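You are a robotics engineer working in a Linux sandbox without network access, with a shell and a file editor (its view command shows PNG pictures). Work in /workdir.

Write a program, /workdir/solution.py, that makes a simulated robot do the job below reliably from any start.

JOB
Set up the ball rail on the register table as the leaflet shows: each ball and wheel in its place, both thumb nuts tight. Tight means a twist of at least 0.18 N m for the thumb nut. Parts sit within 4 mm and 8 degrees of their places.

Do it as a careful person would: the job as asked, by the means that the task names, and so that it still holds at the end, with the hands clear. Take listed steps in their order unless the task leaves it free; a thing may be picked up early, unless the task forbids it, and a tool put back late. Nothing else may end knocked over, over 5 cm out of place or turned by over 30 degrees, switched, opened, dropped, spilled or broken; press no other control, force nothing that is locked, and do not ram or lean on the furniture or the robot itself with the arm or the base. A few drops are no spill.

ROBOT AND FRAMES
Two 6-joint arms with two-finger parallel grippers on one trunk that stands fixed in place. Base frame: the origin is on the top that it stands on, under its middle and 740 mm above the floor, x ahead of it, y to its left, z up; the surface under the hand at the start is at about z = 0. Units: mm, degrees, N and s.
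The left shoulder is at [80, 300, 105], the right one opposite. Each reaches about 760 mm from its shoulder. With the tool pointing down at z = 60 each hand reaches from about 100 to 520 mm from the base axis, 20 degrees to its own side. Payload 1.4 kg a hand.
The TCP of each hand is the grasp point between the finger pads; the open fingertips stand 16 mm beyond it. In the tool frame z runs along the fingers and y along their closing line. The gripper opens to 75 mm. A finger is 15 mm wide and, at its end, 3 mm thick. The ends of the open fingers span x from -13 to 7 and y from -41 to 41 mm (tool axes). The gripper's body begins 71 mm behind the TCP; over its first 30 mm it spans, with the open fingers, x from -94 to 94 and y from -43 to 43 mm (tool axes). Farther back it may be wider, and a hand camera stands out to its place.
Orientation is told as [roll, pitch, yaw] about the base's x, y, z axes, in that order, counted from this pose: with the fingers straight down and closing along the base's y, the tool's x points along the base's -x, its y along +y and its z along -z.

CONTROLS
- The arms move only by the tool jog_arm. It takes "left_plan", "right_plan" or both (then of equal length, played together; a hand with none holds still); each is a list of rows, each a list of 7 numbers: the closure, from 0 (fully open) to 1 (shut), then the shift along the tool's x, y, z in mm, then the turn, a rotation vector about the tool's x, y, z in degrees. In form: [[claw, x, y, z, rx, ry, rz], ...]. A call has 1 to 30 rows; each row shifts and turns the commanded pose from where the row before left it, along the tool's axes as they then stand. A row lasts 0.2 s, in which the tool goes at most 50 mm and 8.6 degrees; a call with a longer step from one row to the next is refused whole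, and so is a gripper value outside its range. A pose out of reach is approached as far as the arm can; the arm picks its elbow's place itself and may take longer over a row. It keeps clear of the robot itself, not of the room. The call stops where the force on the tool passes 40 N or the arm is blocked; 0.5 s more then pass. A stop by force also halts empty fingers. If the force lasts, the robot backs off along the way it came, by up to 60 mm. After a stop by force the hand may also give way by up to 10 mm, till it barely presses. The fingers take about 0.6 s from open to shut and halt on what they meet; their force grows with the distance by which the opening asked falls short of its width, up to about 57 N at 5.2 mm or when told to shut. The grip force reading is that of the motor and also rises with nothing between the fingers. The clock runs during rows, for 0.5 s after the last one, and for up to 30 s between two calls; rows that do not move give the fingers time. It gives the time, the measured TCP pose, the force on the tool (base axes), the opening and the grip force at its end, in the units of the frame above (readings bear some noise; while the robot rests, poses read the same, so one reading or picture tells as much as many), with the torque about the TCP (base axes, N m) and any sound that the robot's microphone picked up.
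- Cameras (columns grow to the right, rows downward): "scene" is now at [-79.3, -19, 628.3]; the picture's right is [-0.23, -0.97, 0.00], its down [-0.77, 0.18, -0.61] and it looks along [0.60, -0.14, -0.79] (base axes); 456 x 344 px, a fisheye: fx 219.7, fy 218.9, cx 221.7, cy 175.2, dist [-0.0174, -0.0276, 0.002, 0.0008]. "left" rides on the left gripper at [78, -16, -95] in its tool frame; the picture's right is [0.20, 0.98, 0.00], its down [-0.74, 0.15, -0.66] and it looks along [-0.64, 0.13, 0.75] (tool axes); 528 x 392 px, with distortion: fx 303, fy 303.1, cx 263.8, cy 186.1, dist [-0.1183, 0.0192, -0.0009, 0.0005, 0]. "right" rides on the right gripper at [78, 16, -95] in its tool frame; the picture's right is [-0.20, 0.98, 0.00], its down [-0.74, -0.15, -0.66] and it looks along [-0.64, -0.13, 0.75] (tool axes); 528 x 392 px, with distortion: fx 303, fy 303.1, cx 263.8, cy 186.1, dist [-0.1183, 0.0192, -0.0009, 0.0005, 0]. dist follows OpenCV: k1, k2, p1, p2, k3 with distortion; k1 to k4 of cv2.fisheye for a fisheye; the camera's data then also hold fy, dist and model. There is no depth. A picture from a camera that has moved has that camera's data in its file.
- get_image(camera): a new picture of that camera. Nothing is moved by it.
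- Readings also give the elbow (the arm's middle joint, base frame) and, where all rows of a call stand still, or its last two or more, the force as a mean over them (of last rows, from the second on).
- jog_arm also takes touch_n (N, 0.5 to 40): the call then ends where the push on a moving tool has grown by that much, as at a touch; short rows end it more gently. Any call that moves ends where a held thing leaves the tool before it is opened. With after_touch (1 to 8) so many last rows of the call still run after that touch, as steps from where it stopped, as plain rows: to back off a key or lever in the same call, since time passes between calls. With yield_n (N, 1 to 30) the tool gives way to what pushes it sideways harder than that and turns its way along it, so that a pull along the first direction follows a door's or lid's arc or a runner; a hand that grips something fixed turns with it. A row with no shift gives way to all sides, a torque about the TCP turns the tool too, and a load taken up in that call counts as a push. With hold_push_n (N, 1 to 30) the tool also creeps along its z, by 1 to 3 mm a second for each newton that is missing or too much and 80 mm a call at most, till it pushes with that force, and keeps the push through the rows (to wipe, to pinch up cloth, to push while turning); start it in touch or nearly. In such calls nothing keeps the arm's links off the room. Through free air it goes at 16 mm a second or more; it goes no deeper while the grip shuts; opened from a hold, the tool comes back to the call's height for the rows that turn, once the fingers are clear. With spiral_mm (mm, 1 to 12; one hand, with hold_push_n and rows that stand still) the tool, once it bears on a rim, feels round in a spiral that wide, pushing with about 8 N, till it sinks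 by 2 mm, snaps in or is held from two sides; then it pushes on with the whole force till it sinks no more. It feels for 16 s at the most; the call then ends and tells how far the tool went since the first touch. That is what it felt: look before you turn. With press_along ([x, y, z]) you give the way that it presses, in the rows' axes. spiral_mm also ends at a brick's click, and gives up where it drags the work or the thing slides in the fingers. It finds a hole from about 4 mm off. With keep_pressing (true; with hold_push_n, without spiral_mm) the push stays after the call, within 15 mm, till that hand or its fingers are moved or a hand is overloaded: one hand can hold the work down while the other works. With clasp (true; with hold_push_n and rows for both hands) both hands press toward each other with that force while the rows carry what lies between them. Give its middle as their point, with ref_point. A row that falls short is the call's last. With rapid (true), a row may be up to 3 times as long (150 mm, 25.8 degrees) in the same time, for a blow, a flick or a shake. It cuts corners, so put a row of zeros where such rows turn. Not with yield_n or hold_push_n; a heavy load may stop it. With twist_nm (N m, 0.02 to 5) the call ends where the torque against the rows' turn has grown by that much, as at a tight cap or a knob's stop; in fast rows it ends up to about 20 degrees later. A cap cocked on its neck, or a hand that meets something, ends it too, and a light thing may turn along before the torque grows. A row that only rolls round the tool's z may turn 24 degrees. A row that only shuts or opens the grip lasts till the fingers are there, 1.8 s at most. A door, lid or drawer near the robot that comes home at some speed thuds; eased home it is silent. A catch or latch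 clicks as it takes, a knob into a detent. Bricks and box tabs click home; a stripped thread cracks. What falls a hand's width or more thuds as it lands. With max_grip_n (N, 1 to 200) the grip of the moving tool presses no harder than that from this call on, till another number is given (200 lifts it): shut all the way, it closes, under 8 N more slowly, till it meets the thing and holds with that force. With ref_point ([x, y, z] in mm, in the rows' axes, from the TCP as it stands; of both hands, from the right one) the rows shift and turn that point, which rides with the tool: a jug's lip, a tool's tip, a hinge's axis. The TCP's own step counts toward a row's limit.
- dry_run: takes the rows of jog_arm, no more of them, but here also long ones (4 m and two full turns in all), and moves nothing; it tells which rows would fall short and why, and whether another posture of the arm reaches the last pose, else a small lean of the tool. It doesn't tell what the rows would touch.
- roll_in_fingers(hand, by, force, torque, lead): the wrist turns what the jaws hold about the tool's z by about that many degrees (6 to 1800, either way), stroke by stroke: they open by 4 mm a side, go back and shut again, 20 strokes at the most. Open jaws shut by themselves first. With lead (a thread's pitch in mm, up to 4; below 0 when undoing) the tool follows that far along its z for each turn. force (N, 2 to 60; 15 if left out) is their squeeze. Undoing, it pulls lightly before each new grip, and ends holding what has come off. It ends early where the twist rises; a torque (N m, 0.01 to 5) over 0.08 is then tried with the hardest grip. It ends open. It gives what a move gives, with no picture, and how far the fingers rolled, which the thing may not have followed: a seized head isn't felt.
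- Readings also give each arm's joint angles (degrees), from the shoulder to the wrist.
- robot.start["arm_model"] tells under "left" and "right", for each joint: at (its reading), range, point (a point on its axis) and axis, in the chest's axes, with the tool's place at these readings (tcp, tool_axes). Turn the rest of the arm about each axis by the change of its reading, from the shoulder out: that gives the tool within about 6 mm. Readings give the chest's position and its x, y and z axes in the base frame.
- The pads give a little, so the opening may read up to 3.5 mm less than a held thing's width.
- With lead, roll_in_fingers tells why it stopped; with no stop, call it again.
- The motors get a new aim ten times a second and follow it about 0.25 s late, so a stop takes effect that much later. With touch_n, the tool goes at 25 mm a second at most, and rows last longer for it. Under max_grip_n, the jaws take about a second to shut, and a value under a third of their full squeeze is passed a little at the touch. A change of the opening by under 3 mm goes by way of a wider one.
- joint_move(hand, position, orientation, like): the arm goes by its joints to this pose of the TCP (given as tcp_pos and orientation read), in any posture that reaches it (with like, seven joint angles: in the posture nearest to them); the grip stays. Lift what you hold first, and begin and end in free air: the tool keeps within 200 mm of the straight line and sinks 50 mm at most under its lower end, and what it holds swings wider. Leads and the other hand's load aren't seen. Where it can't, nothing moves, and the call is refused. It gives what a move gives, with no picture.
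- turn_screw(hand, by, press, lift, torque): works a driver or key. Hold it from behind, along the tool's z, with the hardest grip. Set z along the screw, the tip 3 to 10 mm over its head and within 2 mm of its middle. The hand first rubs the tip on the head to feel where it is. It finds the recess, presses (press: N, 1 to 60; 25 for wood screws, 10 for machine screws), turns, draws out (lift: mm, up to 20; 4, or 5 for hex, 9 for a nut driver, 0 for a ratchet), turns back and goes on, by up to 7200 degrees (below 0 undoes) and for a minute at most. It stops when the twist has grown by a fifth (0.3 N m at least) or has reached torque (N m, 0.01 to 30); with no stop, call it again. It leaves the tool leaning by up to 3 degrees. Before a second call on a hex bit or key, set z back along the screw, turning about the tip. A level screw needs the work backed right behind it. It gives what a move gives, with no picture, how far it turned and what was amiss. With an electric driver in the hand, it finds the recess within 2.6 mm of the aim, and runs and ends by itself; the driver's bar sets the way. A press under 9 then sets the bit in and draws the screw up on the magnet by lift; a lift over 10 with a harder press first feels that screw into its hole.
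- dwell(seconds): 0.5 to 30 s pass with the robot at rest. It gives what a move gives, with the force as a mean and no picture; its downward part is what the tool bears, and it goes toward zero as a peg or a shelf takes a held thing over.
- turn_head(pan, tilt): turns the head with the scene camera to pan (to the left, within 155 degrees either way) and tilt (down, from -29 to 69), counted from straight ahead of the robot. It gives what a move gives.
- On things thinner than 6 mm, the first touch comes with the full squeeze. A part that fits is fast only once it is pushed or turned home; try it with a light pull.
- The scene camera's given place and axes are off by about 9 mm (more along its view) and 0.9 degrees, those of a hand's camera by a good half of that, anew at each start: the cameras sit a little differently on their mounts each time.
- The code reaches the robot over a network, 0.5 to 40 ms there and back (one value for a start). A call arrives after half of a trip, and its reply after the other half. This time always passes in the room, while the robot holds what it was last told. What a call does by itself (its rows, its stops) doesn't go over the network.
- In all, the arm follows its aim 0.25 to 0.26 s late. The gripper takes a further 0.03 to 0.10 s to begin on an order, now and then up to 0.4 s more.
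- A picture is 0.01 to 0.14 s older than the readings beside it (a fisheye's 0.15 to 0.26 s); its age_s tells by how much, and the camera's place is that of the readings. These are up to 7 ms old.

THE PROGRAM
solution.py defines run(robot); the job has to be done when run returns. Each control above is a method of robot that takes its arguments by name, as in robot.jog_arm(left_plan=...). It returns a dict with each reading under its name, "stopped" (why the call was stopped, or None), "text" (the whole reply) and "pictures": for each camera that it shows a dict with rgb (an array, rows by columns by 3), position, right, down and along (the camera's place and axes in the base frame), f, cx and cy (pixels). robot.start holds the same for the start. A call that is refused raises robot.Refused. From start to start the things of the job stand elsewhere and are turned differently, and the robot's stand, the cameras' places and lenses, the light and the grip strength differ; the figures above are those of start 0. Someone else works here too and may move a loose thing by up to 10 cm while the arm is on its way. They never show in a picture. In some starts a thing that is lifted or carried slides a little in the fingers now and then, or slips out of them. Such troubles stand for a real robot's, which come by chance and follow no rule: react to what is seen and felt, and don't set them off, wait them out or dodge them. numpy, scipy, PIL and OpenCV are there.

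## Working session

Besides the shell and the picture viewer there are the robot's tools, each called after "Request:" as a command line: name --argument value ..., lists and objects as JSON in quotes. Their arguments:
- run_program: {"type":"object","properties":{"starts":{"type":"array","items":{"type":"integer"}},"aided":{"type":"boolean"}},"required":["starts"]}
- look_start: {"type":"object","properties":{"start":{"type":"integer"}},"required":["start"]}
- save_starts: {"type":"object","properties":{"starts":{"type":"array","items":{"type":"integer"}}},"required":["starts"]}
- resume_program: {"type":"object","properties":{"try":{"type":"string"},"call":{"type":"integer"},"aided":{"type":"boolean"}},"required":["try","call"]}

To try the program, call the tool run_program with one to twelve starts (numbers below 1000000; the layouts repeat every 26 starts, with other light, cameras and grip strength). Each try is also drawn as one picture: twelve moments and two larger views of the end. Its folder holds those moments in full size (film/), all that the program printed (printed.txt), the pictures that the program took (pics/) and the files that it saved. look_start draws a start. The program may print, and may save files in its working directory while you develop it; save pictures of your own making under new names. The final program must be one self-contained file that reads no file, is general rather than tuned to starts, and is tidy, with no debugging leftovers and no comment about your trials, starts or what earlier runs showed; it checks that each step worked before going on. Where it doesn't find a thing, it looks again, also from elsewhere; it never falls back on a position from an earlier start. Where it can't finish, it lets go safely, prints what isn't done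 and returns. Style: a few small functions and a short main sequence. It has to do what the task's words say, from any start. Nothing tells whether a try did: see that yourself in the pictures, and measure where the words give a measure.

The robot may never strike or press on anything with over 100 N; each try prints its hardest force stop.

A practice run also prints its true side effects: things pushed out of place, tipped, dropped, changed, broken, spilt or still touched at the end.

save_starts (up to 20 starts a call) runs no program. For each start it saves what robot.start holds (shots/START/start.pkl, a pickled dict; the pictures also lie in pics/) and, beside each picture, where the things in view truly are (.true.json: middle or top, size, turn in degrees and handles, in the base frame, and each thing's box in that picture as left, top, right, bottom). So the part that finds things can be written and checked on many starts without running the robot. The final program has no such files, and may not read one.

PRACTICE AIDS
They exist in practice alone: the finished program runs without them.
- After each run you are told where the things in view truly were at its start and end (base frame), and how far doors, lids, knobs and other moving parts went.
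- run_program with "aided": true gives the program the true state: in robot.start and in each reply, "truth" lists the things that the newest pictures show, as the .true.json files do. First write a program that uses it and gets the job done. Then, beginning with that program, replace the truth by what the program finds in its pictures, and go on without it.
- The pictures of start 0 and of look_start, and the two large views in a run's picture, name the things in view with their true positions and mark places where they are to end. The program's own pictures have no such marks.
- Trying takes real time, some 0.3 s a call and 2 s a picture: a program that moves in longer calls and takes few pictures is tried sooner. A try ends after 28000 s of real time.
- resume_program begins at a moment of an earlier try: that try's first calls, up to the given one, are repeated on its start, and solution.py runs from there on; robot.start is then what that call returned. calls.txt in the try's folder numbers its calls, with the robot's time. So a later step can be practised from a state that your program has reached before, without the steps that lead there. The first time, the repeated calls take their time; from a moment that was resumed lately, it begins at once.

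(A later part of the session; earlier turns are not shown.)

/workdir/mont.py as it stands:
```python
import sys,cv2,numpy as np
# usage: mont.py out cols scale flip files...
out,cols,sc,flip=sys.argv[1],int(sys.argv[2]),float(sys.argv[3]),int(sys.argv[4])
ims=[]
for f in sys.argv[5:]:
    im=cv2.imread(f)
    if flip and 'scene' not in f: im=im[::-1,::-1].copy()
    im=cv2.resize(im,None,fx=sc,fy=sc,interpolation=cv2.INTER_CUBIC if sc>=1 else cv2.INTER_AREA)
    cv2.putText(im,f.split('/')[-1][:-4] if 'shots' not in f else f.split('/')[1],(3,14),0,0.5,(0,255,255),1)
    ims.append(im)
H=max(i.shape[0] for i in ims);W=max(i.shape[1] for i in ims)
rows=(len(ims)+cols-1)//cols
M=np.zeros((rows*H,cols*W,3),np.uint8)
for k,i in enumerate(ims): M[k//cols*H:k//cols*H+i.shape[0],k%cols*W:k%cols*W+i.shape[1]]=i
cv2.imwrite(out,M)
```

Request:
run_program --starts '[20,21,22,23,24,25,70,71,78,79,80,81]'

```text
start 20: the program ran to its end; ended at 129 s after 102 calls; force stops 0; side effects: none; picture: runs/041_start20/film.png
truly, at the start (base frame, mm): ball rail middle [335.0, -383.0, 13.0], turned 12.0 degrees; keeper bar middle [285.0, 240.0, 15.0], turned 0.0 degrees; steel ball middle [147.0, 125.0, 16.0], turned -90.0 degrees; glass ball middle [147.0, 167.0, 16.0], turned -90.0 degrees; plastic ball middle [147.0, -144.0, 16.0], turned -90.0 degrees; plastic ball middle [147.0, 83.0, 16.0], turned -90.0 degrees; rubber wheel middle [353.0, -241.0, 22.0], turned -90.0 degrees; brush wheel middle [353.0, -161.0, 22.0], turned -90.0 degrees; thumb nut middle [363.0, 172.0, 13.0], turned 178.0 degrees; thumb nut middle [361.0, 76.0, 13.0], turned -163.0 degrees; orange ink can middle [595.0, 285.0, 46.0], turned -80.0 degrees; colour strip middle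 [220.0, 375.0, 14.0], turned 0.0 degrees; post nut middle [345.0, 485.0, 12.0], turned -180.0 degrees; green ink can middle [585.0, 420.0, 46.0], turned -87.0 degrees; colour strip middle [220.0, 450.0, 14.0], turned 0.0 degrees; leaflet middle [525.0, -70.0, 133.0], turned -94.0 degrees
truly, at the end (base frame, mm): ball rail middle [335.0, -383.0, 13.0], turned 12.0 degrees; keeper bar middle [285.0, 240.0, 15.0], turned 0.0 degrees; steel ball middle [147.0, 125.0, 16.0], turned -90.0 degrees; glass ball middle [147.0, 167.0, 16.0], turned -90.0 degrees; plastic ball middle [147.0, 83.0, 16.0], turned -90.0 degrees; rubber wheel middle [353.0, -241.0, 22.0], turned -90.0 degrees; brush wheel middle [353.0, -161.0, 22.0], turned -90.0 degrees; thumb nut middle [363.0, 172.0, 13.0], turned 178.0 degrees; thumb nut middle [361.0, 76.0, 13.0], turned -163.0 degrees; colour strip middle [220.0, 375.0, 14.0], turned 0.0 degrees; colour strip middle [220.0, 450.0, 14.0], turned 0.0 degrees; post nut middle [345.0, 485.0, 12.0], turned -180.0 degrees; post nut middle [345.0, 550.0, 12.0], turned -180.0 degrees; front cover middle [220.0, 600.0, 14.0], turned 0.0 degrees; green ink can middle [585.0, 420.0, 46.0], turned -87.0 degrees; orange ink can middle [595.0, 285.0, 46.0], turned -80.0 degrees
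[27] Trouble: the ball rail has been moved
[41] Trouble: the ball rail has been moved
[55] Trouble: the ball rail has been moved
[69] Trouble: the ball rail has been moved
[83] Trouble: the ball rail has been moved
[97] Trouble: the ball rail has been moved
[102] Not done: ball rail on the studs; steel balls in pockets 1 and 2; glass balls in pockets 3 and 4; plastic balls in pockets 5 to 7; keeper bar on the studs; left thumb nut on its stud; left thumb nut tight; right thumb nut on its stud; right thumb nut tight; rubber wheel in the left fork; brush wheel in the right fork

start 21: the program ran to its end; ended at 742 s after 457 calls; force stops 0; side effects: none; picture: runs/041_start21/film.png
truly, at the start (base frame, mm): ball rail middle [331.0, -441.0, 13.0], turned 20.0 degrees; keeper bar middle [335.0, 190.0, 15.0], turned 0.0 degrees; rubber wheel middle [403.0, -291.0, 22.0], turned -90.0 degrees; brush wheel middle [403.0, -211.0, 22.0], turned -90.0 degrees; thumb nut middle [415.0, 124.0, 13.0], turned 160.0 degrees; thumb nut middle [396.0, 3.0, 13.0], turned 169.0 degrees; colour strip middle [270.0, 325.0, 14.0], turned 0.0 degrees; post nut middle [395.0, 435.0, 12.0], turned -180.0 degrees; colour strip middle [270.0, 400.0, 14.0], turned 0.0 degrees; post nut middle [395.0, 500.0, 12.0], turned -180.0 degrees; colour strip middle [270.0, 475.0, 14.0], turned 0.0 degrees; green ink can middle [635.0, 370.0, 46.0], turned -87.0 degrees; leaflet middle [599.0, -124.0, 133.0], turned -90.0 degrees; orange ink can middle [645.0, 235.0, 46.0], turned -80.0 degrees; front cover middle [270.0, 550.0, 14.0], turned 0.0 degrees; back cover middle [380.0, 700.0, 31.0], turned -90.0 degrees
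truly, at the end (base frame, mm): ball rail middle [305.0, -89.0, 28.0], turned 90.0 degrees; keeper bar middle [306.0, -90.0, 35.0], turned -90.0 degrees; steel ball middle [306.0, -5.0, 23.0], turned -121.0 degrees; rubber wheel middle [305.0, 76.0, 34.0], turned -90.0 degrees; brush wheel middle [304.0, -255.0, 34.0], turned -90.0 degrees; thumb nut middle [305.0, 25.0, 51.0], turned 99.0 degrees; thumb nut middle [305.0, -205.0, 51.0], turned 175.0 degrees; colour strip middle [270.0, 400.0, 14.0], turned 0.0 degrees; colour strip middle [270.0, 325.0, 14.0], turned 0.0 degrees; colour strip middle [270.0, 475.0, 14.0], turned 0.0 degrees; post nut middle [395.0, 435.0, 12.0], turned -180.0 degrees; front cover middle [270.0, 550.0, 14.0], turned 0.0 degrees; green ink can middle [635.0, 370.0, 46.0], turned -87.0 degrees; orange ink can middle [645.0, 235.0, 46.0], turned -80.0 degrees; leaflet middle [599.0, -124.0, 133.0], turned -90.0 degrees; leaflet middle [604.0, 700.0, 133.0], turned -90.0 degrees
[457] The ball rail is set up.

start 22: the program ran to its end; ended at 822 s after 535 calls; force stops 0; side effects: none; picture: runs/041_start22/film.png
truly, at the start (base frame, mm): ball rail middle [441.0, -333.0, 13.0], turned -4.0 degrees; keeper bar middle [285.0, 240.0, 15.0], turned 0.0 degrees; glass ball middle [147.0, -270.0, 16.0], turned -90.0 degrees; rubber wheel middle [353.0, -241.0, 22.0], turned -90.0 degrees; brush wheel middle [353.0, -161.0, 22.0], turned -90.0 degrees; thumb nut middle [343.0, 190.0, 13.0], turned -170.0 degrees; thumb nut middle [365.0, 112.0, 13.0], turned 160.0 degrees; orange ink can middle [595.0, 285.0, 46.0], turned -80.0 degrees; colour strip middle [220.0, 375.0, 14.0], turned 0.0 degrees;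 post nut middle [345.0, 485.0, 12.0], turned -180.0 degrees; green ink can middle [585.0, 420.0, 46.0], turned -87.0 degrees; colour strip middle [220.0, 450.0, 14.0], turned 0.0 degrees; leaflet middle [529.0, -48.0, 133.0], turned -98.0 degrees; colour strip middle [220.0, 525.0, 14.0], turned 0.0 degrees; front cover middle [220.0, 600.0, 14.0], turned 0.0 degrees
truly, at the end (base frame, mm): ball rail middle [255.0, -40.0, 28.0], turned 90.0 degrees; keeper bar middle [255.0, -40.0, 35.0], turned -90.0 degrees; steel ball middle [255.0, 15.0, 23.0], turned -90.0 degrees; steel ball middle [255.0, 44.0, 23.0], turned -113.0 degrees; glass ball middle [255.0, -12.0, 23.0], turned -135.0 degrees; glass ball middle [256.0, -39.0, 23.0], turned 4.0 degrees; plastic ball middle [255.0, -95.0, 23.0], turned -67.0 degrees; plastic ball middle [256.0, -67.0, 23.0], turned -107.0 degrees; plastic ball middle [256.0, -123.0, 23.0], turned -17.0 degrees; rubber wheel middle [254.0, 125.0, 34.0], turned -90.0 degrees; brush wheel middle [255.0, -206.0, 34.0], turned -90.0 degrees; thumb nut middle [255.0, -155.0, 51.0], turned 59.0 degrees; thumb nut middle [255.0, 75.0, 51.0], turned 84.0 degrees; colour strip middle [220.0, 375.0, 14.0], turned 0.0 degrees; colour strip middle [220.0, 450.0, 14.0], turned 0.0 degrees; post nut middle [345.0, 485.0, 12.0], turned -180.0 degrees
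[535] The ball rail is set up.

start 23: the program ran to its end; ended at 851 s after 536 calls; force stops 0; side effects: none; picture: runs/041_start23/film.png
truly, at the start (base frame, mm): ball rail middle [263.0, -438.0, 13.0], turned 19.0 degrees; keeper bar middle [315.0, 192.0, 15.0], turned 3.0 degrees; rubber wheel middle [403.0, -291.0, 22.0], turned -90.0 degrees; brush wheel middle [403.0, -211.0, 22.0], turned -90.0 degrees; thumb nut middle [438.0, 112.0, 13.0], turned 147.0 degrees; thumb nut middle [438.0, -88.0, 13.0], turned 143.0 degrees; colour strip middle [270.0, 325.0, 14.0], turned 0.0 degrees; post nut middle [395.0, 435.0, 12.0], turned -180.0 degrees; colour strip middle [270.0, 400.0, 14.0], turned 0.0 degrees; post nut middle [395.0, 500.0, 12.0], turned -180.0 degrees; green ink can middle [635.0, 370.0, 46.0], turned -87.0 degrees; orange ink can middle [645.0, 235.0, 46.0], turned -80.0 degrees; leaflet middle [606.0, -120.0, 133.0], turned -89.0 degrees; front cover middle [270.0, 550.0, 14.0], turned 0.0 degrees; back cover middle [380.0, 700.0, 31.0], turned -90.0 degrees
truly, at the end (base frame, mm): ball rail middle [305.0, -89.0, 28.0], turned 90.0 degrees; keeper bar middle [306.0, -90.0, 35.0], turned -90.0 degrees; rubber wheel middle [304.0, 76.0, 34.0], turned -90.0 degrees; brush wheel middle [304.0, -255.0, 34.0], turned -90.0 degrees; thumb nut middle [305.0, 25.0, 51.0], turned 125.0 degrees; thumb nut middle [305.0, -205.0, 51.0], turned 56.0 degrees; colour strip middle [270.0, 400.0, 14.0], turned 0.0 degrees; colour strip middle [270.0, 325.0, 14.0], turned 0.0 degrees; colour strip middle [270.0, 475.0, 14.0], turned 0.0 degrees; post nut middle [395.0, 435.0, 12.0], turned -180.0 degrees; post nut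 middle [395.0, 500.0, 12.0], turned -180.0 degrees; front cover middle [270.0, 550.0, 14.0], turned 0.0 degrees; green ink can middle [635.0, 370.0, 46.0], turned -87.0 degrees; back cover middle [380.0, 700.0, 31.0], turned -90.0 degrees; leaflet middle [606.0, -120.0, 133.0], turned -89.0 degrees; orange ink can middle [645.0, 235.0, 46.0], turned -80.0 degrees
[536] The ball rail is set up.

start 24: the program ran to its end; ended at 909 s after 594 calls; force stops 0; side effects: none; picture: runs/041_start24/film.png
truly, at the start (base frame, mm): ball rail middle [257.0, -428.0, 13.0], turned 6.0 degrees; keeper bar middle [335.0, 190.0, 15.0], turned 0.0 degrees; rubber wheel middle [403.0, -291.0, 22.0], turned -90.0 degrees; brush wheel middle [403.0, -211.0, 22.0], turned -90.0 degrees; thumb nut middle [432.0, 119.0, 13.0], turned 177.0 degrees; thumb nut middle [393.0, 12.0, 13.0], turned 160.0 degrees; colour strip middle [270.0, 325.0, 14.0], turned 0.0 degrees; post nut middle [395.0, 435.0, 12.0], turned -180.0 degrees; colour strip middle [270.0, 400.0, 14.0], turned 0.0 degrees; leaflet middle [545.0, -123.0, 133.0], turned -91.0 degrees; post nut middle [395.0, 500.0, 12.0], turned -180.0 degrees; colour strip middle [270.0, 475.0, 14.0], turned 0.0 degrees; green ink can middle [635.0, 370.0, 46.0], turned -87.0 degrees; orange ink can middle [645.0, 235.0, 46.0], turned -80.0 degrees; front cover middle [270.0, 550.0, 14.0], turned 0.0 degrees; back cover middle [380.0, 700.0, 31.0], turned -90.0 degrees
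truly, at the end (base frame, mm): ball rail middle [304.0, -89.0, 28.0], turned 90.0 degrees; keeper bar middle [305.0, -90.0, 35.0], turned -90.0 degrees; rubber wheel middle [304.0, 76.0, 34.0], turned -90.0 degrees; brush wheel middle [304.0, -255.0, 34.0], turned -90.0 degrees; thumb nut middle [305.0, 25.0, 51.0], turned 138.0 degrees; thumb nut middle [305.0, -205.0, 51.0], turned 38.0 degrees; colour strip middle [270.0, 325.0, 14.0], turned 0.0 degrees; colour strip middle [270.0, 400.0, 14.0], turned 0.0 degrees; colour strip middle [270.0, 475.0, 14.0], turned 0.0 degrees; post nut middle [395.0, 435.0, 12.0], turned -180.0 degrees; post nut middle [395.0, 500.0, 12.0], turned -180.0 degrees; front cover middle [270.0, 550.0, 14.0], turned 0.0 degrees; green ink can middle [635.0, 370.0, 46.0], turned -87.0 degrees; leaflet middle [545.0, -123.0, 133.0], turned -91.0 degrees; back cover middle [380.0, 700.0, 31.0], turned -90.0 degrees; orange ink can middle [645.0, 235.0, 46.0], turned -80.0 degrees
[594] The ball rail is set up.

start 25: the program ran to its end; ended at 898 s after 582 calls; force stops 0; side effects: none; picture: runs/041_start25/film.png
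truly, at the start (base frame, mm): ball rail middle [336.0, -376.0, 13.0], turned -2.0 degrees; keeper bar middle [335.0, 190.0, 15.0], turned 0.0 degrees; steel ball middle [197.0, 75.0, 16.0], turned -90.0 degrees; glass ball middle [197.0, 117.0, 16.0], turned -90.0 degrees; plastic ball middle [197.0, 33.0, 16.0], turned -90.0 degrees; rubber wheel middle [403.0, -291.0, 22.0], turned -90.0 degrees; brush wheel middle [403.0, -211.0, 22.0], turned -90.0 degrees; thumb nut middle [393.0, 113.0, 13.0], turned -152.0 degrees; thumb nut middle [424.0, 51.0, 13.0], turned 167.0 degrees; colour strip middle [270.0, 325.0, 14.0], turned 0.0 degrees; post nut middle [395.0, 435.0, 12.0], turned -180.0 degrees; colour strip middle [270.0, 400.0, 14.0], turned 0.0 degrees; post nut middle [395.0, 500.0, 12.0], turned -180.0 degrees; colour strip middle [270.0, 475.0, 14.0], turned 0.0 degrees; green ink can middle [635.0, 370.0, 46.0], turned -87.0 degrees; orange ink can middle [645.0, 235.0, 46.0], turned -80.0 degrees
truly, at the end (base frame, mm): ball rail middle [304.0, -90.0, 28.0], turned 90.0 degrees; keeper bar middle [305.0, -91.0, 35.0], turned -90.0 degrees; steel ball middle [305.0, -34.0, 23.0], turned 60.0 degrees; steel ball middle [305.0, -7.0, 23.0], turned -117.0 degrees; glass ball middle [304.0, -63.0, 23.0], turned -106.0 degrees; glass ball middle [304.0, -91.0, 23.0], turned 73.0 degrees; plastic ball middle [304.0, -146.0, 23.0], turned -31.0 degrees; plastic ball middle [304.0, -118.0, 23.0], turned -114.0 degrees; plastic ball middle [303.0, -174.0, 23.0], turned -92.0 degrees; rubber wheel middle [303.0, 75.0, 34.0], turned 90.0 degrees; brush wheel middle [303.0, -256.0, 34.0], turned -90.0 degrees; thumb nut middle [305.0, 25.0, 51.0], turned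 -177.0 degrees; thumb nut middle [305.0, -205.0, 51.0], turned 99.0 degrees; colour strip middle [270.0, 400.0, 14.0], turned 0.0 degrees; colour strip middle [270.0, 325.0, 14.0], turned 0.0 degrees; colour strip middle [270.0, 475.0, 14.0], turned 0.0 degrees
[36] Trouble: the ball rail is not where it was in the fingers
[189] Trouble: the fingers missed the plastic ball
[582] The ball rail is set up.

start 70: the program ran to its end; ended at 818 s after 502 calls; force stops 1, the hardest at 40 N; side effects: none; picture: runs/041_start70/film.png
truly, at the start (base frame, mm): ball rail middle [356.0, -324.0, 13.0], turned 1.0 degrees; keeper bar middle [285.0, 240.0, 15.0], turned 0.0 degrees; steel ball middle [147.0, -186.0, 16.0], turned -90.0 degrees; steel ball middle [147.0, 125.0, 16.0], turned -90.0 degrees; glass ball middle [147.0, 167.0, 16.0], turned -90.0 degrees; glass ball middle [147.0, -270.0, 16.0], turned -90.0 degrees; plastic ball middle [147.0, -144.0, 16.0], turned -90.0 degrees; plastic ball middle [147.0, 83.0, 16.0], turned -90.0 degrees; plastic ball middle [147.0, -228.0, 16.0], turned -90.0 degrees; rubber wheel middle [353.0, -241.0, 22.0], turned -90.0 degrees; brush wheel middle [353.0, -161.0, 22.0], turned -90.0 degrees; thumb nut middle [374.0, 158.0, 13.0], turned -158.0 degrees; thumb nut middle [368.0, 95.0, 13.0], turned 143.0 degrees; orange ink can middle [595.0, 285.0, 46.0], turned -80.0 degrees; post nut middle [345.0, 485.0, 12.0], turned -180.0 degrees; colour strip middle [220.0, 375.0, 14.0], turned 0.0 degrees
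truly, at the end (base frame, mm): ball rail middle [254.0, -40.0, 28.0], turned 90.0 degrees; keeper bar middle [254.0, -39.0, 35.0], turned -90.0 degrees; steel ball middle [255.0, 16.0, 23.0], turned -22.0 degrees; steel ball middle [254.0, 44.0, 23.0], turned -113.0 degrees; glass ball middle [254.0, -13.0, 23.0], turned -104.0 degrees; glass ball middle [254.0, -40.0, 23.0], turned 5.0 degrees; plastic ball middle [255.0, -96.0, 23.0], turned -37.0 degrees; plastic ball middle [254.0, -69.0, 23.0], turned -106.0 degrees; plastic ball middle [253.0, -123.0, 23.0], turned -3.0 degrees; rubber wheel middle [253.0, 124.0, 34.0], turned -90.0 degrees; brush wheel middle [255.0, -206.0, 34.0], turned -90.0 degrees; thumb nut middle [255.0, 75.0, 51.0], turned 116.0 degrees; thumb nut middle [255.0, -155.0, 51.0], turned 33.0 degrees; colour strip middle [220.0, 375.0, 14.0], turned 0.0 degrees; colour strip middle [220.0, 450.0, 14.0], turned 0.0 degrees; post nut middle [345.0, 485.0, 12.0], turned -180.0 degrees
[137] Trouble: the right arm was stopped in row 1 (right hand): the force on the tool passed its limit at 40 N (the readings are from after the stop); the commanded pose is now the measured one
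[502] The ball rail is set up.

start 71: the program ran to its end; ended at 881 s after 581 calls; force stops 0; side effects: none; picture: runs/041_start71/film.png
truly, at the start (base frame, mm): ball rail middle [355.0, -355.0, 13.0], turned -16.0 degrees; keeper bar middle [292.0, 291.0, 3.0], turned -6.0 degrees; steel ball middle [147.0, -186.0, 16.0], turned -90.0 degrees; steel ball middle [147.0, 125.0, 16.0], turned -90.0 degrees; glass ball middle [147.0, 167.0, 16.0], turned -90.0 degrees; glass ball middle [147.0, -270.0, 16.0], turned -90.0 degrees; plastic ball middle [147.0, -144.0, 16.0], turned -90.0 degrees; plastic ball middle [147.0, 83.0, 16.0], turned -90.0 degrees; plastic ball middle [147.0, -228.0, 16.0], turned -90.0 degrees; rubber wheel middle [353.0, -241.0, 22.0], turned -90.0 degrees; brush wheel middle [353.0, -161.0, 22.0], turned -90.0 degrees; thumb nut middle [371.0, 195.0, 13.0], turned -163.0 degrees; thumb nut middle [360.0, 9.0, 13.0], turned -173.0 degrees; orange ink can middle [595.0, 285.0, 46.0], turned -80.0 degrees; colour strip middle [220.0, 375.0, 14.0], turned 0.0 degrees; post nut middle [345.0, 485.0, 12.0], turned -180.0 degrees
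truly, at the end (base frame, mm): ball rail middle [254.0, -39.0, 28.0], turned 90.0 degrees; keeper bar middle [255.0, -39.0, 35.0], turned -90.0 degrees; steel ball middle [254.0, 16.0, 23.0], turned -27.0 degrees; steel ball middle [255.0, 45.0, 23.0], turned -121.0 degrees; rubber wheel middle [255.0, 125.0, 34.0], turned -90.0 degrees; brush wheel middle [256.0, -205.0, 34.0], turned -90.0 degrees; thumb nut middle [255.0, 75.0, 51.0], turned 86.0 degrees; thumb nut middle [255.0, -155.0, 51.0], turned 116.0 degrees; colour strip middle [220.0, 375.0, 14.0], turned 0.0 degrees; colour strip middle [220.0, 450.0, 14.0], turned 0.0 degrees; colour strip middle [220.0, 525.0, 14.0], turned 0.0 degrees; post nut middle [345.0, 550.0, 12.0], turned -180.0 degrees; green ink can middle [585.0, 420.0, 46.0], turned -87.0 degrees; orange ink can middle [595.0, 285.0, 46.0], turned -80.0 degrees; leaflet middle [530.0, -39.0, 133.0], turned -85.0 degrees
[126] Trouble: the right hand does not get to [ 132. -246.   26.]
[153] Trouble: the right hand does not get to [ 133. -246.   26.]
[179] Trouble: the right hand does not get to [ 133. -246.   26.]
[581] The ball rail is set up.

start 78: the program ran to its end; ended at 753 s after 482 calls; force stops 0; side effects: none; picture: runs/041_start78/film.png
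truly, at the start (base frame, mm): ball rail middle [288.0, -379.0, 13.0], turned 4.0 degrees; keeper bar middle [285.0, 240.0, 15.0], turned 0.0 degrees; rubber wheel middle [353.0, -241.0, 22.0], turned -90.0 degrees; brush wheel middle [353.0, -161.0, 22.0], turned -90.0 degrees; thumb nut middle [349.0, 155.0, 13.0], turned -157.0 degrees; thumb nut middle [358.0, 62.0, 13.0], turned 164.0 degrees; orange ink can middle [595.0, 285.0, 46.0], turned -80.0 degrees; colour strip middle [220.0, 375.0, 14.0], turned 0.0 degrees; post nut middle [345.0, 485.0, 12.0], turned -180.0 degrees; green ink can middle [585.0, 420.0, 46.0], turned -87.0 degrees; leaflet middle [515.0, -30.0, 133.0], turned -96.0 degrees; colour strip middle [220.0, 525.0, 14.0], turned 0.0 degrees; front cover middle [220.0, 600.0, 14.0], turned 0.0 degrees
truly, at the end (base frame, mm): ball rail middle [255.0, -40.0, 28.0], turned 90.0 degrees; keeper bar middle [255.0, -39.0, 35.0], turned -90.0 degrees; steel ball middle [255.0, 17.0, 23.0], turned -28.0 degrees; steel ball middle [255.0, 44.0, 23.0], turned -125.0 degrees; glass ball middle [255.0, -12.0, 23.0], turned -133.0 degrees; glass ball middle [254.0, -40.0, 23.0], turned 8.0 degrees; plastic ball middle [255.0, -95.0, 23.0], turned -67.0 degrees; plastic ball middle [256.0, -67.0, 23.0], turned -116.0 degrees; rubber wheel middle [254.0, 126.0, 34.0], turned -90.0 degrees; brush wheel middle [255.0, -206.0, 34.0], turned -90.0 degrees; thumb nut middle [255.0, 75.0, 51.0], turned 125.0 degrees; thumb nut middle [255.0, -155.0, 51.0], turned 89.0 degrees; colour strip middle [220.0, 375.0, 14.0], turned 0.0 degrees; colour strip middle [220.0, 450.0, 14.0], turned 0.0 degrees; colour strip middle [220.0, 525.0, 14.0], turned 0.0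 degrees; green ink can middle [585.0, 420.0, 46.0], turned -87.0 degrees
[482] The ball rail is set up.

start 79: the program ran to its end; ended at 767 s after 466 calls; force stops 0; side effects: none; picture: runs/041_start79/film.png
truly, at the start (base frame, mm): ball rail middle [312.0, -358.0, 13.0], turned 1.0 degrees; keeper bar middle [265.0, 291.0, 3.0], turned 8.0 degrees; steel ball middle [147.0, 125.0, 16.0], turned -90.0 degrees; glass ball middle [147.0, 167.0, 16.0], turned -90.0 degrees; plastic ball middle [147.0, 83.0, 16.0], turned -90.0 degrees; rubber wheel middle [353.0, -241.0, 22.0], turned -90.0 degrees; brush wheel middle [353.0, -161.0, 22.0], turned -90.0 degrees; thumb nut middle [364.0, 140.0, 13.0], turned 162.0 degrees; thumb nut middle [361.0, 78.0, 13.0], turned -171.0 degrees; orange ink can middle [595.0, 285.0, 46.0], turned -80.0 degrees; colour strip middle [220.0, 375.0, 14.0], turned 0.0 degrees; post nut middle [345.0, 485.0, 12.0], turned -180.0 degrees; green ink can middle [585.0, 420.0, 46.0], turned -87.0 degrees; leaflet middle [521.0, -22.0, 133.0], turned -97.0 degrees; colour strip middle [220.0, 525.0, 14.0], turned 0.0 degrees; front cover middle [220.0, 600.0, 14.0], turned 0.0 degrees
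truly, at the end (base frame, mm): ball rail middle [254.0, -40.0, 28.0], turned 90.0 degrees; keeper bar middle [255.0, -39.0, 35.0], turned -90.0 degrees; steel ball middle [255.0, 17.0, 23.0], turned -11.0 degrees; steel ball middle [254.0, 45.0, 23.0], turned -104.0 degrees; glass ball middle [254.0, -11.0, 23.0], turned -140.0 degrees; rubber wheel middle [255.0, 125.0, 34.0], turned -90.0 degrees; brush wheel middle [255.0, -206.0, 34.0], turned -90.0 degrees; thumb nut middle [255.0, 75.0, 51.0], turned 134.0 degrees; thumb nut middle [255.0, -155.0, 51.0], turned 134.0 degrees; colour strip middle [220.0, 375.0, 14.0], turned 0.0 degrees; colour strip middle [220.0, 450.0, 14.0], turned 0.0 degrees; colour strip middle [220.0, 525.0, 14.0], turned 0.0 degrees; green ink can middle [585.0, 420.0, 46.0], turned -87.0 degrees; orange ink can middle [595.0, 285.0, 46.0], turned -80.0 degrees; leaflet middle [521.0, -22.0, 133.0], turned -97.0 degrees; leaflet middle [554.0, 750.0, 133.0], turned -90.0 degrees
[466] The ball rail is set up.

start 80: the program ran to its end; ended at 771 s after 494 calls; force stops 0; side effects: none; picture: runs/041_start80/film.png
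truly, at the start (base frame, mm): ball rail middle [363.0, -411.0, 13.0], turned 0.0 degrees; keeper bar middle [275.0, 240.0, 3.0], turned 14.0 degrees; steel ball middle [197.0, 75.0, 16.0], turned -90.0 degrees; glass ball middle [197.0, 117.0, 16.0], turned -90.0 degrees; rubber wheel middle [403.0, -291.0, 22.0], turned -90.0 degrees; brush wheel middle [403.0, -211.0, 22.0], turned -90.0 degrees; thumb nut middle [416.0, 131.0, 13.0], turned -169.0 degrees; thumb nut middle [440.0, -27.0, 13.0], turned -164.0 degrees; colour strip middle [270.0, 325.0, 14.0], turned 0.0 degrees; post nut middle [395.0, 435.0, 12.0], turned -180.0 degrees; colour strip middle [270.0, 400.0, 14.0], turned 0.0 degrees; post nut middle [395.0, 500.0, 12.0], turned -180.0 degrees; colour strip middle [270.0, 475.0, 14.0], turned 0.0 degrees; green ink can middle [635.0, 370.0, 46.0], turned -87.0 degrees; leaflet middle [599.0, -123.0, 133.0], turned -93.0 degrees; orange ink can middle [645.0, 235.0, 46.0], turned -80.0 degrees
truly, at the end (base frame, mm): ball rail middle [306.0, -89.0, 28.0], turned 90.0 degrees; keeper bar middle [305.0, -89.0, 35.0], turned -90.0 degrees; steel ball middle [305.0, -6.0, 23.0], turned -129.0 degrees; rubber wheel middle [305.0, 76.0, 34.0], turned -90.0 degrees; brush wheel middle [305.0, -255.0, 34.0], turned -90.0 degrees; thumb nut middle [305.0, 25.0, 51.0], turned 128.0 degrees; thumb nut middle [305.0, -205.0, 51.0], turned 54.0 degrees; colour strip middle [270.0, 325.0, 14.0], turned 0.0 degrees; colour strip middle [270.0, 400.0, 14.0], turned 0.0 degrees; colour strip middle [270.0, 475.0, 14.0], turned 0.0 degrees; post nut middle [395.0, 435.0, 12.0], turned -180.0 degrees; green ink can middle [635.0, 370.0, 46.0], turned -87.0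 degrees; orange ink can middle [645.0, 235.0, 46.0], turned -80.0 degrees; leaflet middle [599.0, -123.0, 133.0], turned -93.0 degrees
[494] The ball rail is set up.

start 81: the program ran to its end; ended at 733 s after 612 calls; force stops 0; side effects: none; picture: runs/041_start81/film.png
truly, at the start (base frame, mm): ball rail middle [233.0, -379.0, 13.0], turned 0.0 degrees; keeper bar middle [263.0, 287.0, 3.0], turned 6.0 degrees; glass ball middle [147.0, -270.0, 16.0], turned -90.0 degrees; rubber wheel middle [353.0, -241.0, 22.0], turned -90.0 degrees; brush wheel middle [353.0, -161.0, 22.0], turned -90.0 degrees; thumb nut middle [351.0, 176.0, 13.0], turned 178.0 degrees; thumb nut middle [358.0, 119.0, 13.0], turned -148.0 degrees; orange ink can middle [595.0, 285.0, 46.0], turned -80.0 degrees; colour strip middle [220.0, 375.0, 14.0], turned 0.0 degrees; post nut middle [345.0, 485.0, 12.0], turned -180.0 degrees; green ink can middle [585.0, 420.0, 46.0], turned -87.0 degrees; colour strip middle [220.0, 450.0, 14.0], turned 0.0 degrees; leaflet middle [520.0, -62.0, 133.0], turned -84.0 degrees; colour strip middle [220.0, 525.0, 14.0], turned 0.0 degrees; front cover middle [220.0, 600.0, 14.0], turned 0.0 degrees
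truly, at the end (base frame, mm): ball rail middle [255.0, -40.0, 28.0], turned 90.0 degrees; keeper bar middle [254.0, -39.0, 35.0], turned -90.0 degrees; steel ball middle [256.0, 16.0, 23.0], turned -38.0 degrees; steel ball middle [254.0, 44.0, 23.0], turned -119.0 degrees; glass ball middle [255.0, -12.0, 23.0], turned -139.0 degrees; glass ball middle [256.0, -39.0, 23.0], turned 12.0 degrees; plastic ball middle [255.0, -95.0, 23.0], turned -60.0 degrees; plastic ball middle [254.0, -68.0, 23.0], turned -126.0 degrees; plastic ball middle [255.0, -124.0, 23.0], turned -13.0 degrees; rubber wheel middle [353.0, -241.0, 22.0], turned -90.0 degrees; brush wheel middle [353.0, -161.0, 22.0], turned -90.0 degrees; thumb nut middle [255.0, 75.0, 51.0], turned 158.0 degrees; thumb nut middle [77.0, 21.0, 13.0], turned -149.0 degrees; colour strip middle [220.0, 375.0, 14.0], turned 0.0 degrees; colour strip middle [220.0, 450.0, 14.0], turned 0.0 degrees; colour strip middle [220.0, 525.0, 14.0], turned 0.0 degrees
[29] Trouble: the ball rail has been moved
[405] Trouble: the thumb nut has been moved
[444] Trouble: the thumb nut has been moved
[486] Trouble: the right hand does not get to [79. 17. 27.]
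[525] Trouble: the right hand does not get to [79. 17. 27.]
[567] Trouble: the right hand does not get to [79. 17. 27.]
[607] Trouble: the right hand does not get to [79. 17. 27.]
[612] Not done: right thumb nut on its stud; right thumb nut tight; rubber wheel in the left fork; brush wheel in the right fork
```

```bash
cd /workdir && awk -F'[][]' '$2<=42' runs/041_start20/log.txt | cut -c1-170; awk -F'[][]' '$2>=18 && $2<=30' runs/041_start20/moves.txt | cut -c1-200; ls runs/041_start20 | grep -E '^f0[0-2]' | tr '\n' ' '
```

```text
   [10] fit calibrate n=170 share 0.36 step [ 1.61 -5.69  4.69  0.19 -0.02 -0.2 ]
   [10] fit calibrate n=170 share 0.39 step [ 3.89 -3.55  0.68  0.39 -0.1  -0.31]
   [10] fit calibrate n=170 share 0.41 step [ 4.46 12.27  0.12 -0.28  0.3   0.17]
   [10] fit calibrate n=170 share 0.49 step [ 4.17 10.31 -1.24 -0.22  0.1   0.3 ]
   [10] fit calibrate n=170 share 0.53 step [ 2.35  9.43  0.02 -0.13 -0.01  0.29]
   [10] fit calibrate n=170 share 0.94 step [ 5.83  3.81 -7.55  0.08 -0.5   0.03]
   [10] fit calibrate n=170 share 0.94 step [ 2.07  4.57 -2.95  0.09 -0.51  0.04]
   [10] fit calibrate n=170 share 0.94 step [-1.68  5.33  1.66  0.09 -0.51  0.04]
   [10] fit calibrate n=170 share 0.94 step [-5.43  6.09  6.26  0.1  -0.51  0.05]
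   [10] fit calibrate n=170 share 0.94 step [-9.18  6.85 10.87  0.1  -0.51  0.05]
   [10] fit calibrate n=170 share 0.41 step [-4.87  9.89  1.75 -0.82 -0.22  0.36]
   [10] fit sight n=892 share 0.95 step [24.8  -1.17 -0.51  2.32 -0.42 -1.69]
   [10] fit sight n=892 share 0.92 step [ 0.35 -0.62  3.06 -0.02 -0.15 -0.11]
   [10] fit sight n=892 share 0.94 step [-0.66  0.26  1.73  0.18  0.07  0.07]
   [10] fit sight n=892 share 0.93 step [ 0.62  0.21 -0.06  0.12 -0.07  0.32]
   [10] fit sight n=892 share 0.95 step [-0.47  0.66 -0.08 -0.03 -0.04 -0.07]
   [10] fit sight n=892 share 0.92 step [ 0.15 -0.71 -0.15 -0.04  0.05 -0.2 ]
   [10] fit sight n=892 share 0.94 step [-0.79  0.25  1.27  0.06  0.06 -0.04]
   [10] fit sight n=892 share 0.93 step [ 0.62  0.27 -0.13  0.1  -0.08  0.3 ]
   [19] fit calibrate n=170 share 0.49 step [-3.74 -5.34 -3.39  0.27  0.14 -0.39]
   [19] fit calibrate n=170 share 0.71 step [  5.86   3.1  -17.64  -0.05  -0.39   0.1 ]
   [19] fit calibrate n=170 share 0.62 step [  0.5    0.94 -10.09   0.89  -0.88  -0.1 ]
   [19] fit calibrate n=170 share 0.97 step [-1.41  1.48 -9.18  0.09 -0.52  0.07]
   [19] fit calibrate n=170 share 0.97 step [-5.16  0.69 -4.59  0.08 -0.52  0.06]
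   [19] fit calibrate n=170 share 0.97 step [-8.91 -0.1  -0.01  0.07 -0.52  0.04]
   [19] fit calibrate n=170 share 0.97 step [-12.67  -0.89   4.6    0.07  -0.53   0.05]
   [19] fit calibrate n=170 share 0.97 step [-16.43  -1.68   9.2    0.07  -0.53   0.04]
   [19] fit calibrate n=170 share 0.38 step [-4.63 -6.29 -6.93  0.37 -0.07 -0.25]
   [19] fit calibrate n=170 share 0.40 step [-9.15 -6.87 -1.93  0.62 -0.22 -0.12]
   [19] fit calibrate n=170 share 0.39 step [-4.77 -9.67 -7.53  0.41 -0.02 -0.4 ]
   [19] fit sight n=892 share 0.95 step [18.39 -4.01  1.11  1.84  1.28 -0.44]
   [19] fit sight n=892 share 0.90 step [-0.74  1.39  0.34  0.27 -0.12  0.34]
   [19] fit sight n=892 share 0.94 step [-0.44 -0.22  1.13 -0.2  -0.02  0.05]
   [19] fit sight n=892 share 0.95 step [ 0.2  -0.45 -0.07 -0.04  0.07 -0.16]
   [19] fit sight n=892 share 0.95 step [ 0.05 -0.87  0.19 -0.03  0.12 -0.15]
   [19] fit sight n=892 share 0.90 step [ 0.02  0.92 -0.22  0.12 -0.02  0.19]
   [19] fit sight n=892 share 0.94 step [-0.43 -0.18  0.9  -0.11 -0.    0.12]
   [19] fit sight n=892 share 0.95 step [ 0.24 -0.49 -0.12 -0.04  0.07 -0.15]
#### checkpoint 1 call 21 t=28.1 real=41
   [23] fit examine_blue n=1224 share 0.68 step [-10.81   1.37   2.23  -0.62  -0.18   0.18]
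   [23] fit examine_blue n=1224 share 0.59 step [ 0.07 -0.04 -0.05 -0.23  0.01 -0.01]
   [23] fit examine_blue n=1224 share 0.75 step [-0.08  0.05  0.15 -0.12 -0.02  0.03]
   [24] choose_grip ('right', 'ball rail', array([ 343.68, -370.78,    2.3 ]), 'lean 1 roll 26')
   [27] fit pick_blue n=1224 share 0.67 step [-0.25  0.56  0.66 -0.04  0.18  0.04]
   [27] fit pick_blue n=1224 share 0.60 step [ 0.03 -0.03  0.03 -0.15 -0.08  0.01]
   [27] fit pick_blue n=1224 share 0.85 step [ 0.05  0.06 -0.08  0.63  0.    0.03]
Trouble: the ball rail has been moved
   [35] fit sight n=892 share 0.93 step [ 0.37 -0.31  0.17 -0.02 -0.05 -0.1 ]
   [35] fit in_place_blue n=1224 share 0.07 step [ 3.41  4.98  0.48  0.02 -0.07  0.08]
   [35] fit in_place_blue n=1224 share 0.07 step [ 0.28  0.05  0.09  0.02  0.17 -0.14]
   [35] fit in_place_blue n=1224 share 0.07 step [-1.18  0.17  0.26  0.01  0.09 -0.03]
   [35] in_place ('ball rail', False)
   [37] fit examine_blue n=1224 share 0.67 step [-9.08  0.97  1.32 -0.57 -0.11  0.17]
   [37] fit examine_blue n=1224 share 0.57 step [ 0.12 -0.1  -0.12 -0.29  0.   -0.02]
   [37] fit examine_blue n=1224 share 0.74 step [-0.12  0.07  0.2  -0.16  0.03  0.01]
   [38] choose_grip ('right', 'ball rail', array([ 343.41, -370.79,    1.47]), 'lean 1 roll 26')
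   [41] fit pick_blue n=1224 share 0.68 step [ 0.32  0.8   1.02 -0.15  0.08  0.14]
   [41] fit pick_blue n=1224 share 0.60 step [ 0.02 -0.01 -0.   -0.09 -0.05  0.  ]
   [41] fit pick_blue n=1224 share 0.84 step [-0.02  0.04  0.03  0.22 -0.02  0.  ]
Trouble: the ball rail has been moved
Trouble: the ball rail has been moved
Trouble: the ball rail has been moved
Trouble: the ball rail has been moved
Trouble: the ball rail has been moved
#### checkpoint 2 call 97 t=123.1 real=165
#### checkpoint 3 call 102 t=129.4 real=170
Not done: ball rail on the studs; steel balls in pockets 1 and 2; glass balls in pockets 3 and 4; plastic balls in pockets 5 to 7; keeper bar on the studs; left thumb nut
[18] r travel<calibrate goal [ 225. -194.   95.] [ 0.  0. 80.] miss [ 1.4 -3.4 -0.1  0.4  0.1 -0.3] F [0.8 2.1 0.1] w 74.9
[20] r travel<park goal [ 290. -370.  115.] [0. 0. 0.] miss [ 0.8  1.9 -0.7 -0.1 -0.1 -0.2] F [-2.1  1.4 -1. ] w 74.9
[22] r travel<look_at goal [ 308.6 -363.1  100. ] [  0.   0. -14.] miss [-0.2  1.1 -0.2  0.  -0.2  0.2] F [-3.9  1.1 -0.5] w 74.9
[25] r travel<pick goal [ 343.4 -370.1   55.8] [-1. -0. 12.] miss [-2.4  0.3 -1.8  0.1  0.1  0.4] F [0.7 0.4 1.1] w 34.0
[29] r move<let_go goal [ 344.7 -369.    90.5] [-1. -0. 12.] miss [ 2.   0.1  2.6 -0.1 -0.4  0. ] F [-0.9  0.1 -1.1] w 59.1
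f010_001_calibrate.jpg f010_002_calibrate.jpg f010_003_calibrate.jpg f010_004_calibrate.jpg f010_005_calibrate.jpg f010_006_calibrate.jpg f010_007_calibrate.jpg f010_008_calibrate.jpg f010_009_calibrate.jpg f010_010_calibrate.jpg f010_011_calibrate.jpg f010_012_sight.jpg f010_013_sight.jpg f010_014_sight.jpg f010_015_sight.jpg f010_016_sight.jpg f010_017_sight.jpg f010_018_sight.jpg f010_019_sight.jpg f019_020_calibrate.jpg f019_021_calibrate.jpg f019_022_calibrate.jpg f019_023_calibrate.jpg f019_024_calibrate.jpg f019_025_calibrate.jpg f019_026_calibrate.jpg f019_027_calibrate.jpg f019_028_calibrate.jpg f019_029_calibrate.jpg f019_030_calibrate.jpg f019_031_sight.jpg f019_032_sight.jpg f019_033_sight.jpg f019_034_sight.jpg f019_035_sight.jpg f019_036_sight.jpg f019_037_sight.jpg f019_038_sight.jpg f023_039_examine_blue.jpg f023_040_examine_blue.jpg f023_041_examine_blue.jpg f027_042_pick_blue.jpg f027_043_pick_blue.jpg f027_044_pick_blue.jpg 
```

```bash
cd /workdir && python3 mont.py v/a.png 3 0.8 0 runs/041_start20/f023_0{39,40,41}_examine_blue.jpg runs/041_start20/f027_04{2,3,4}_pick_blue.jpg
```

```text
(no output)
```

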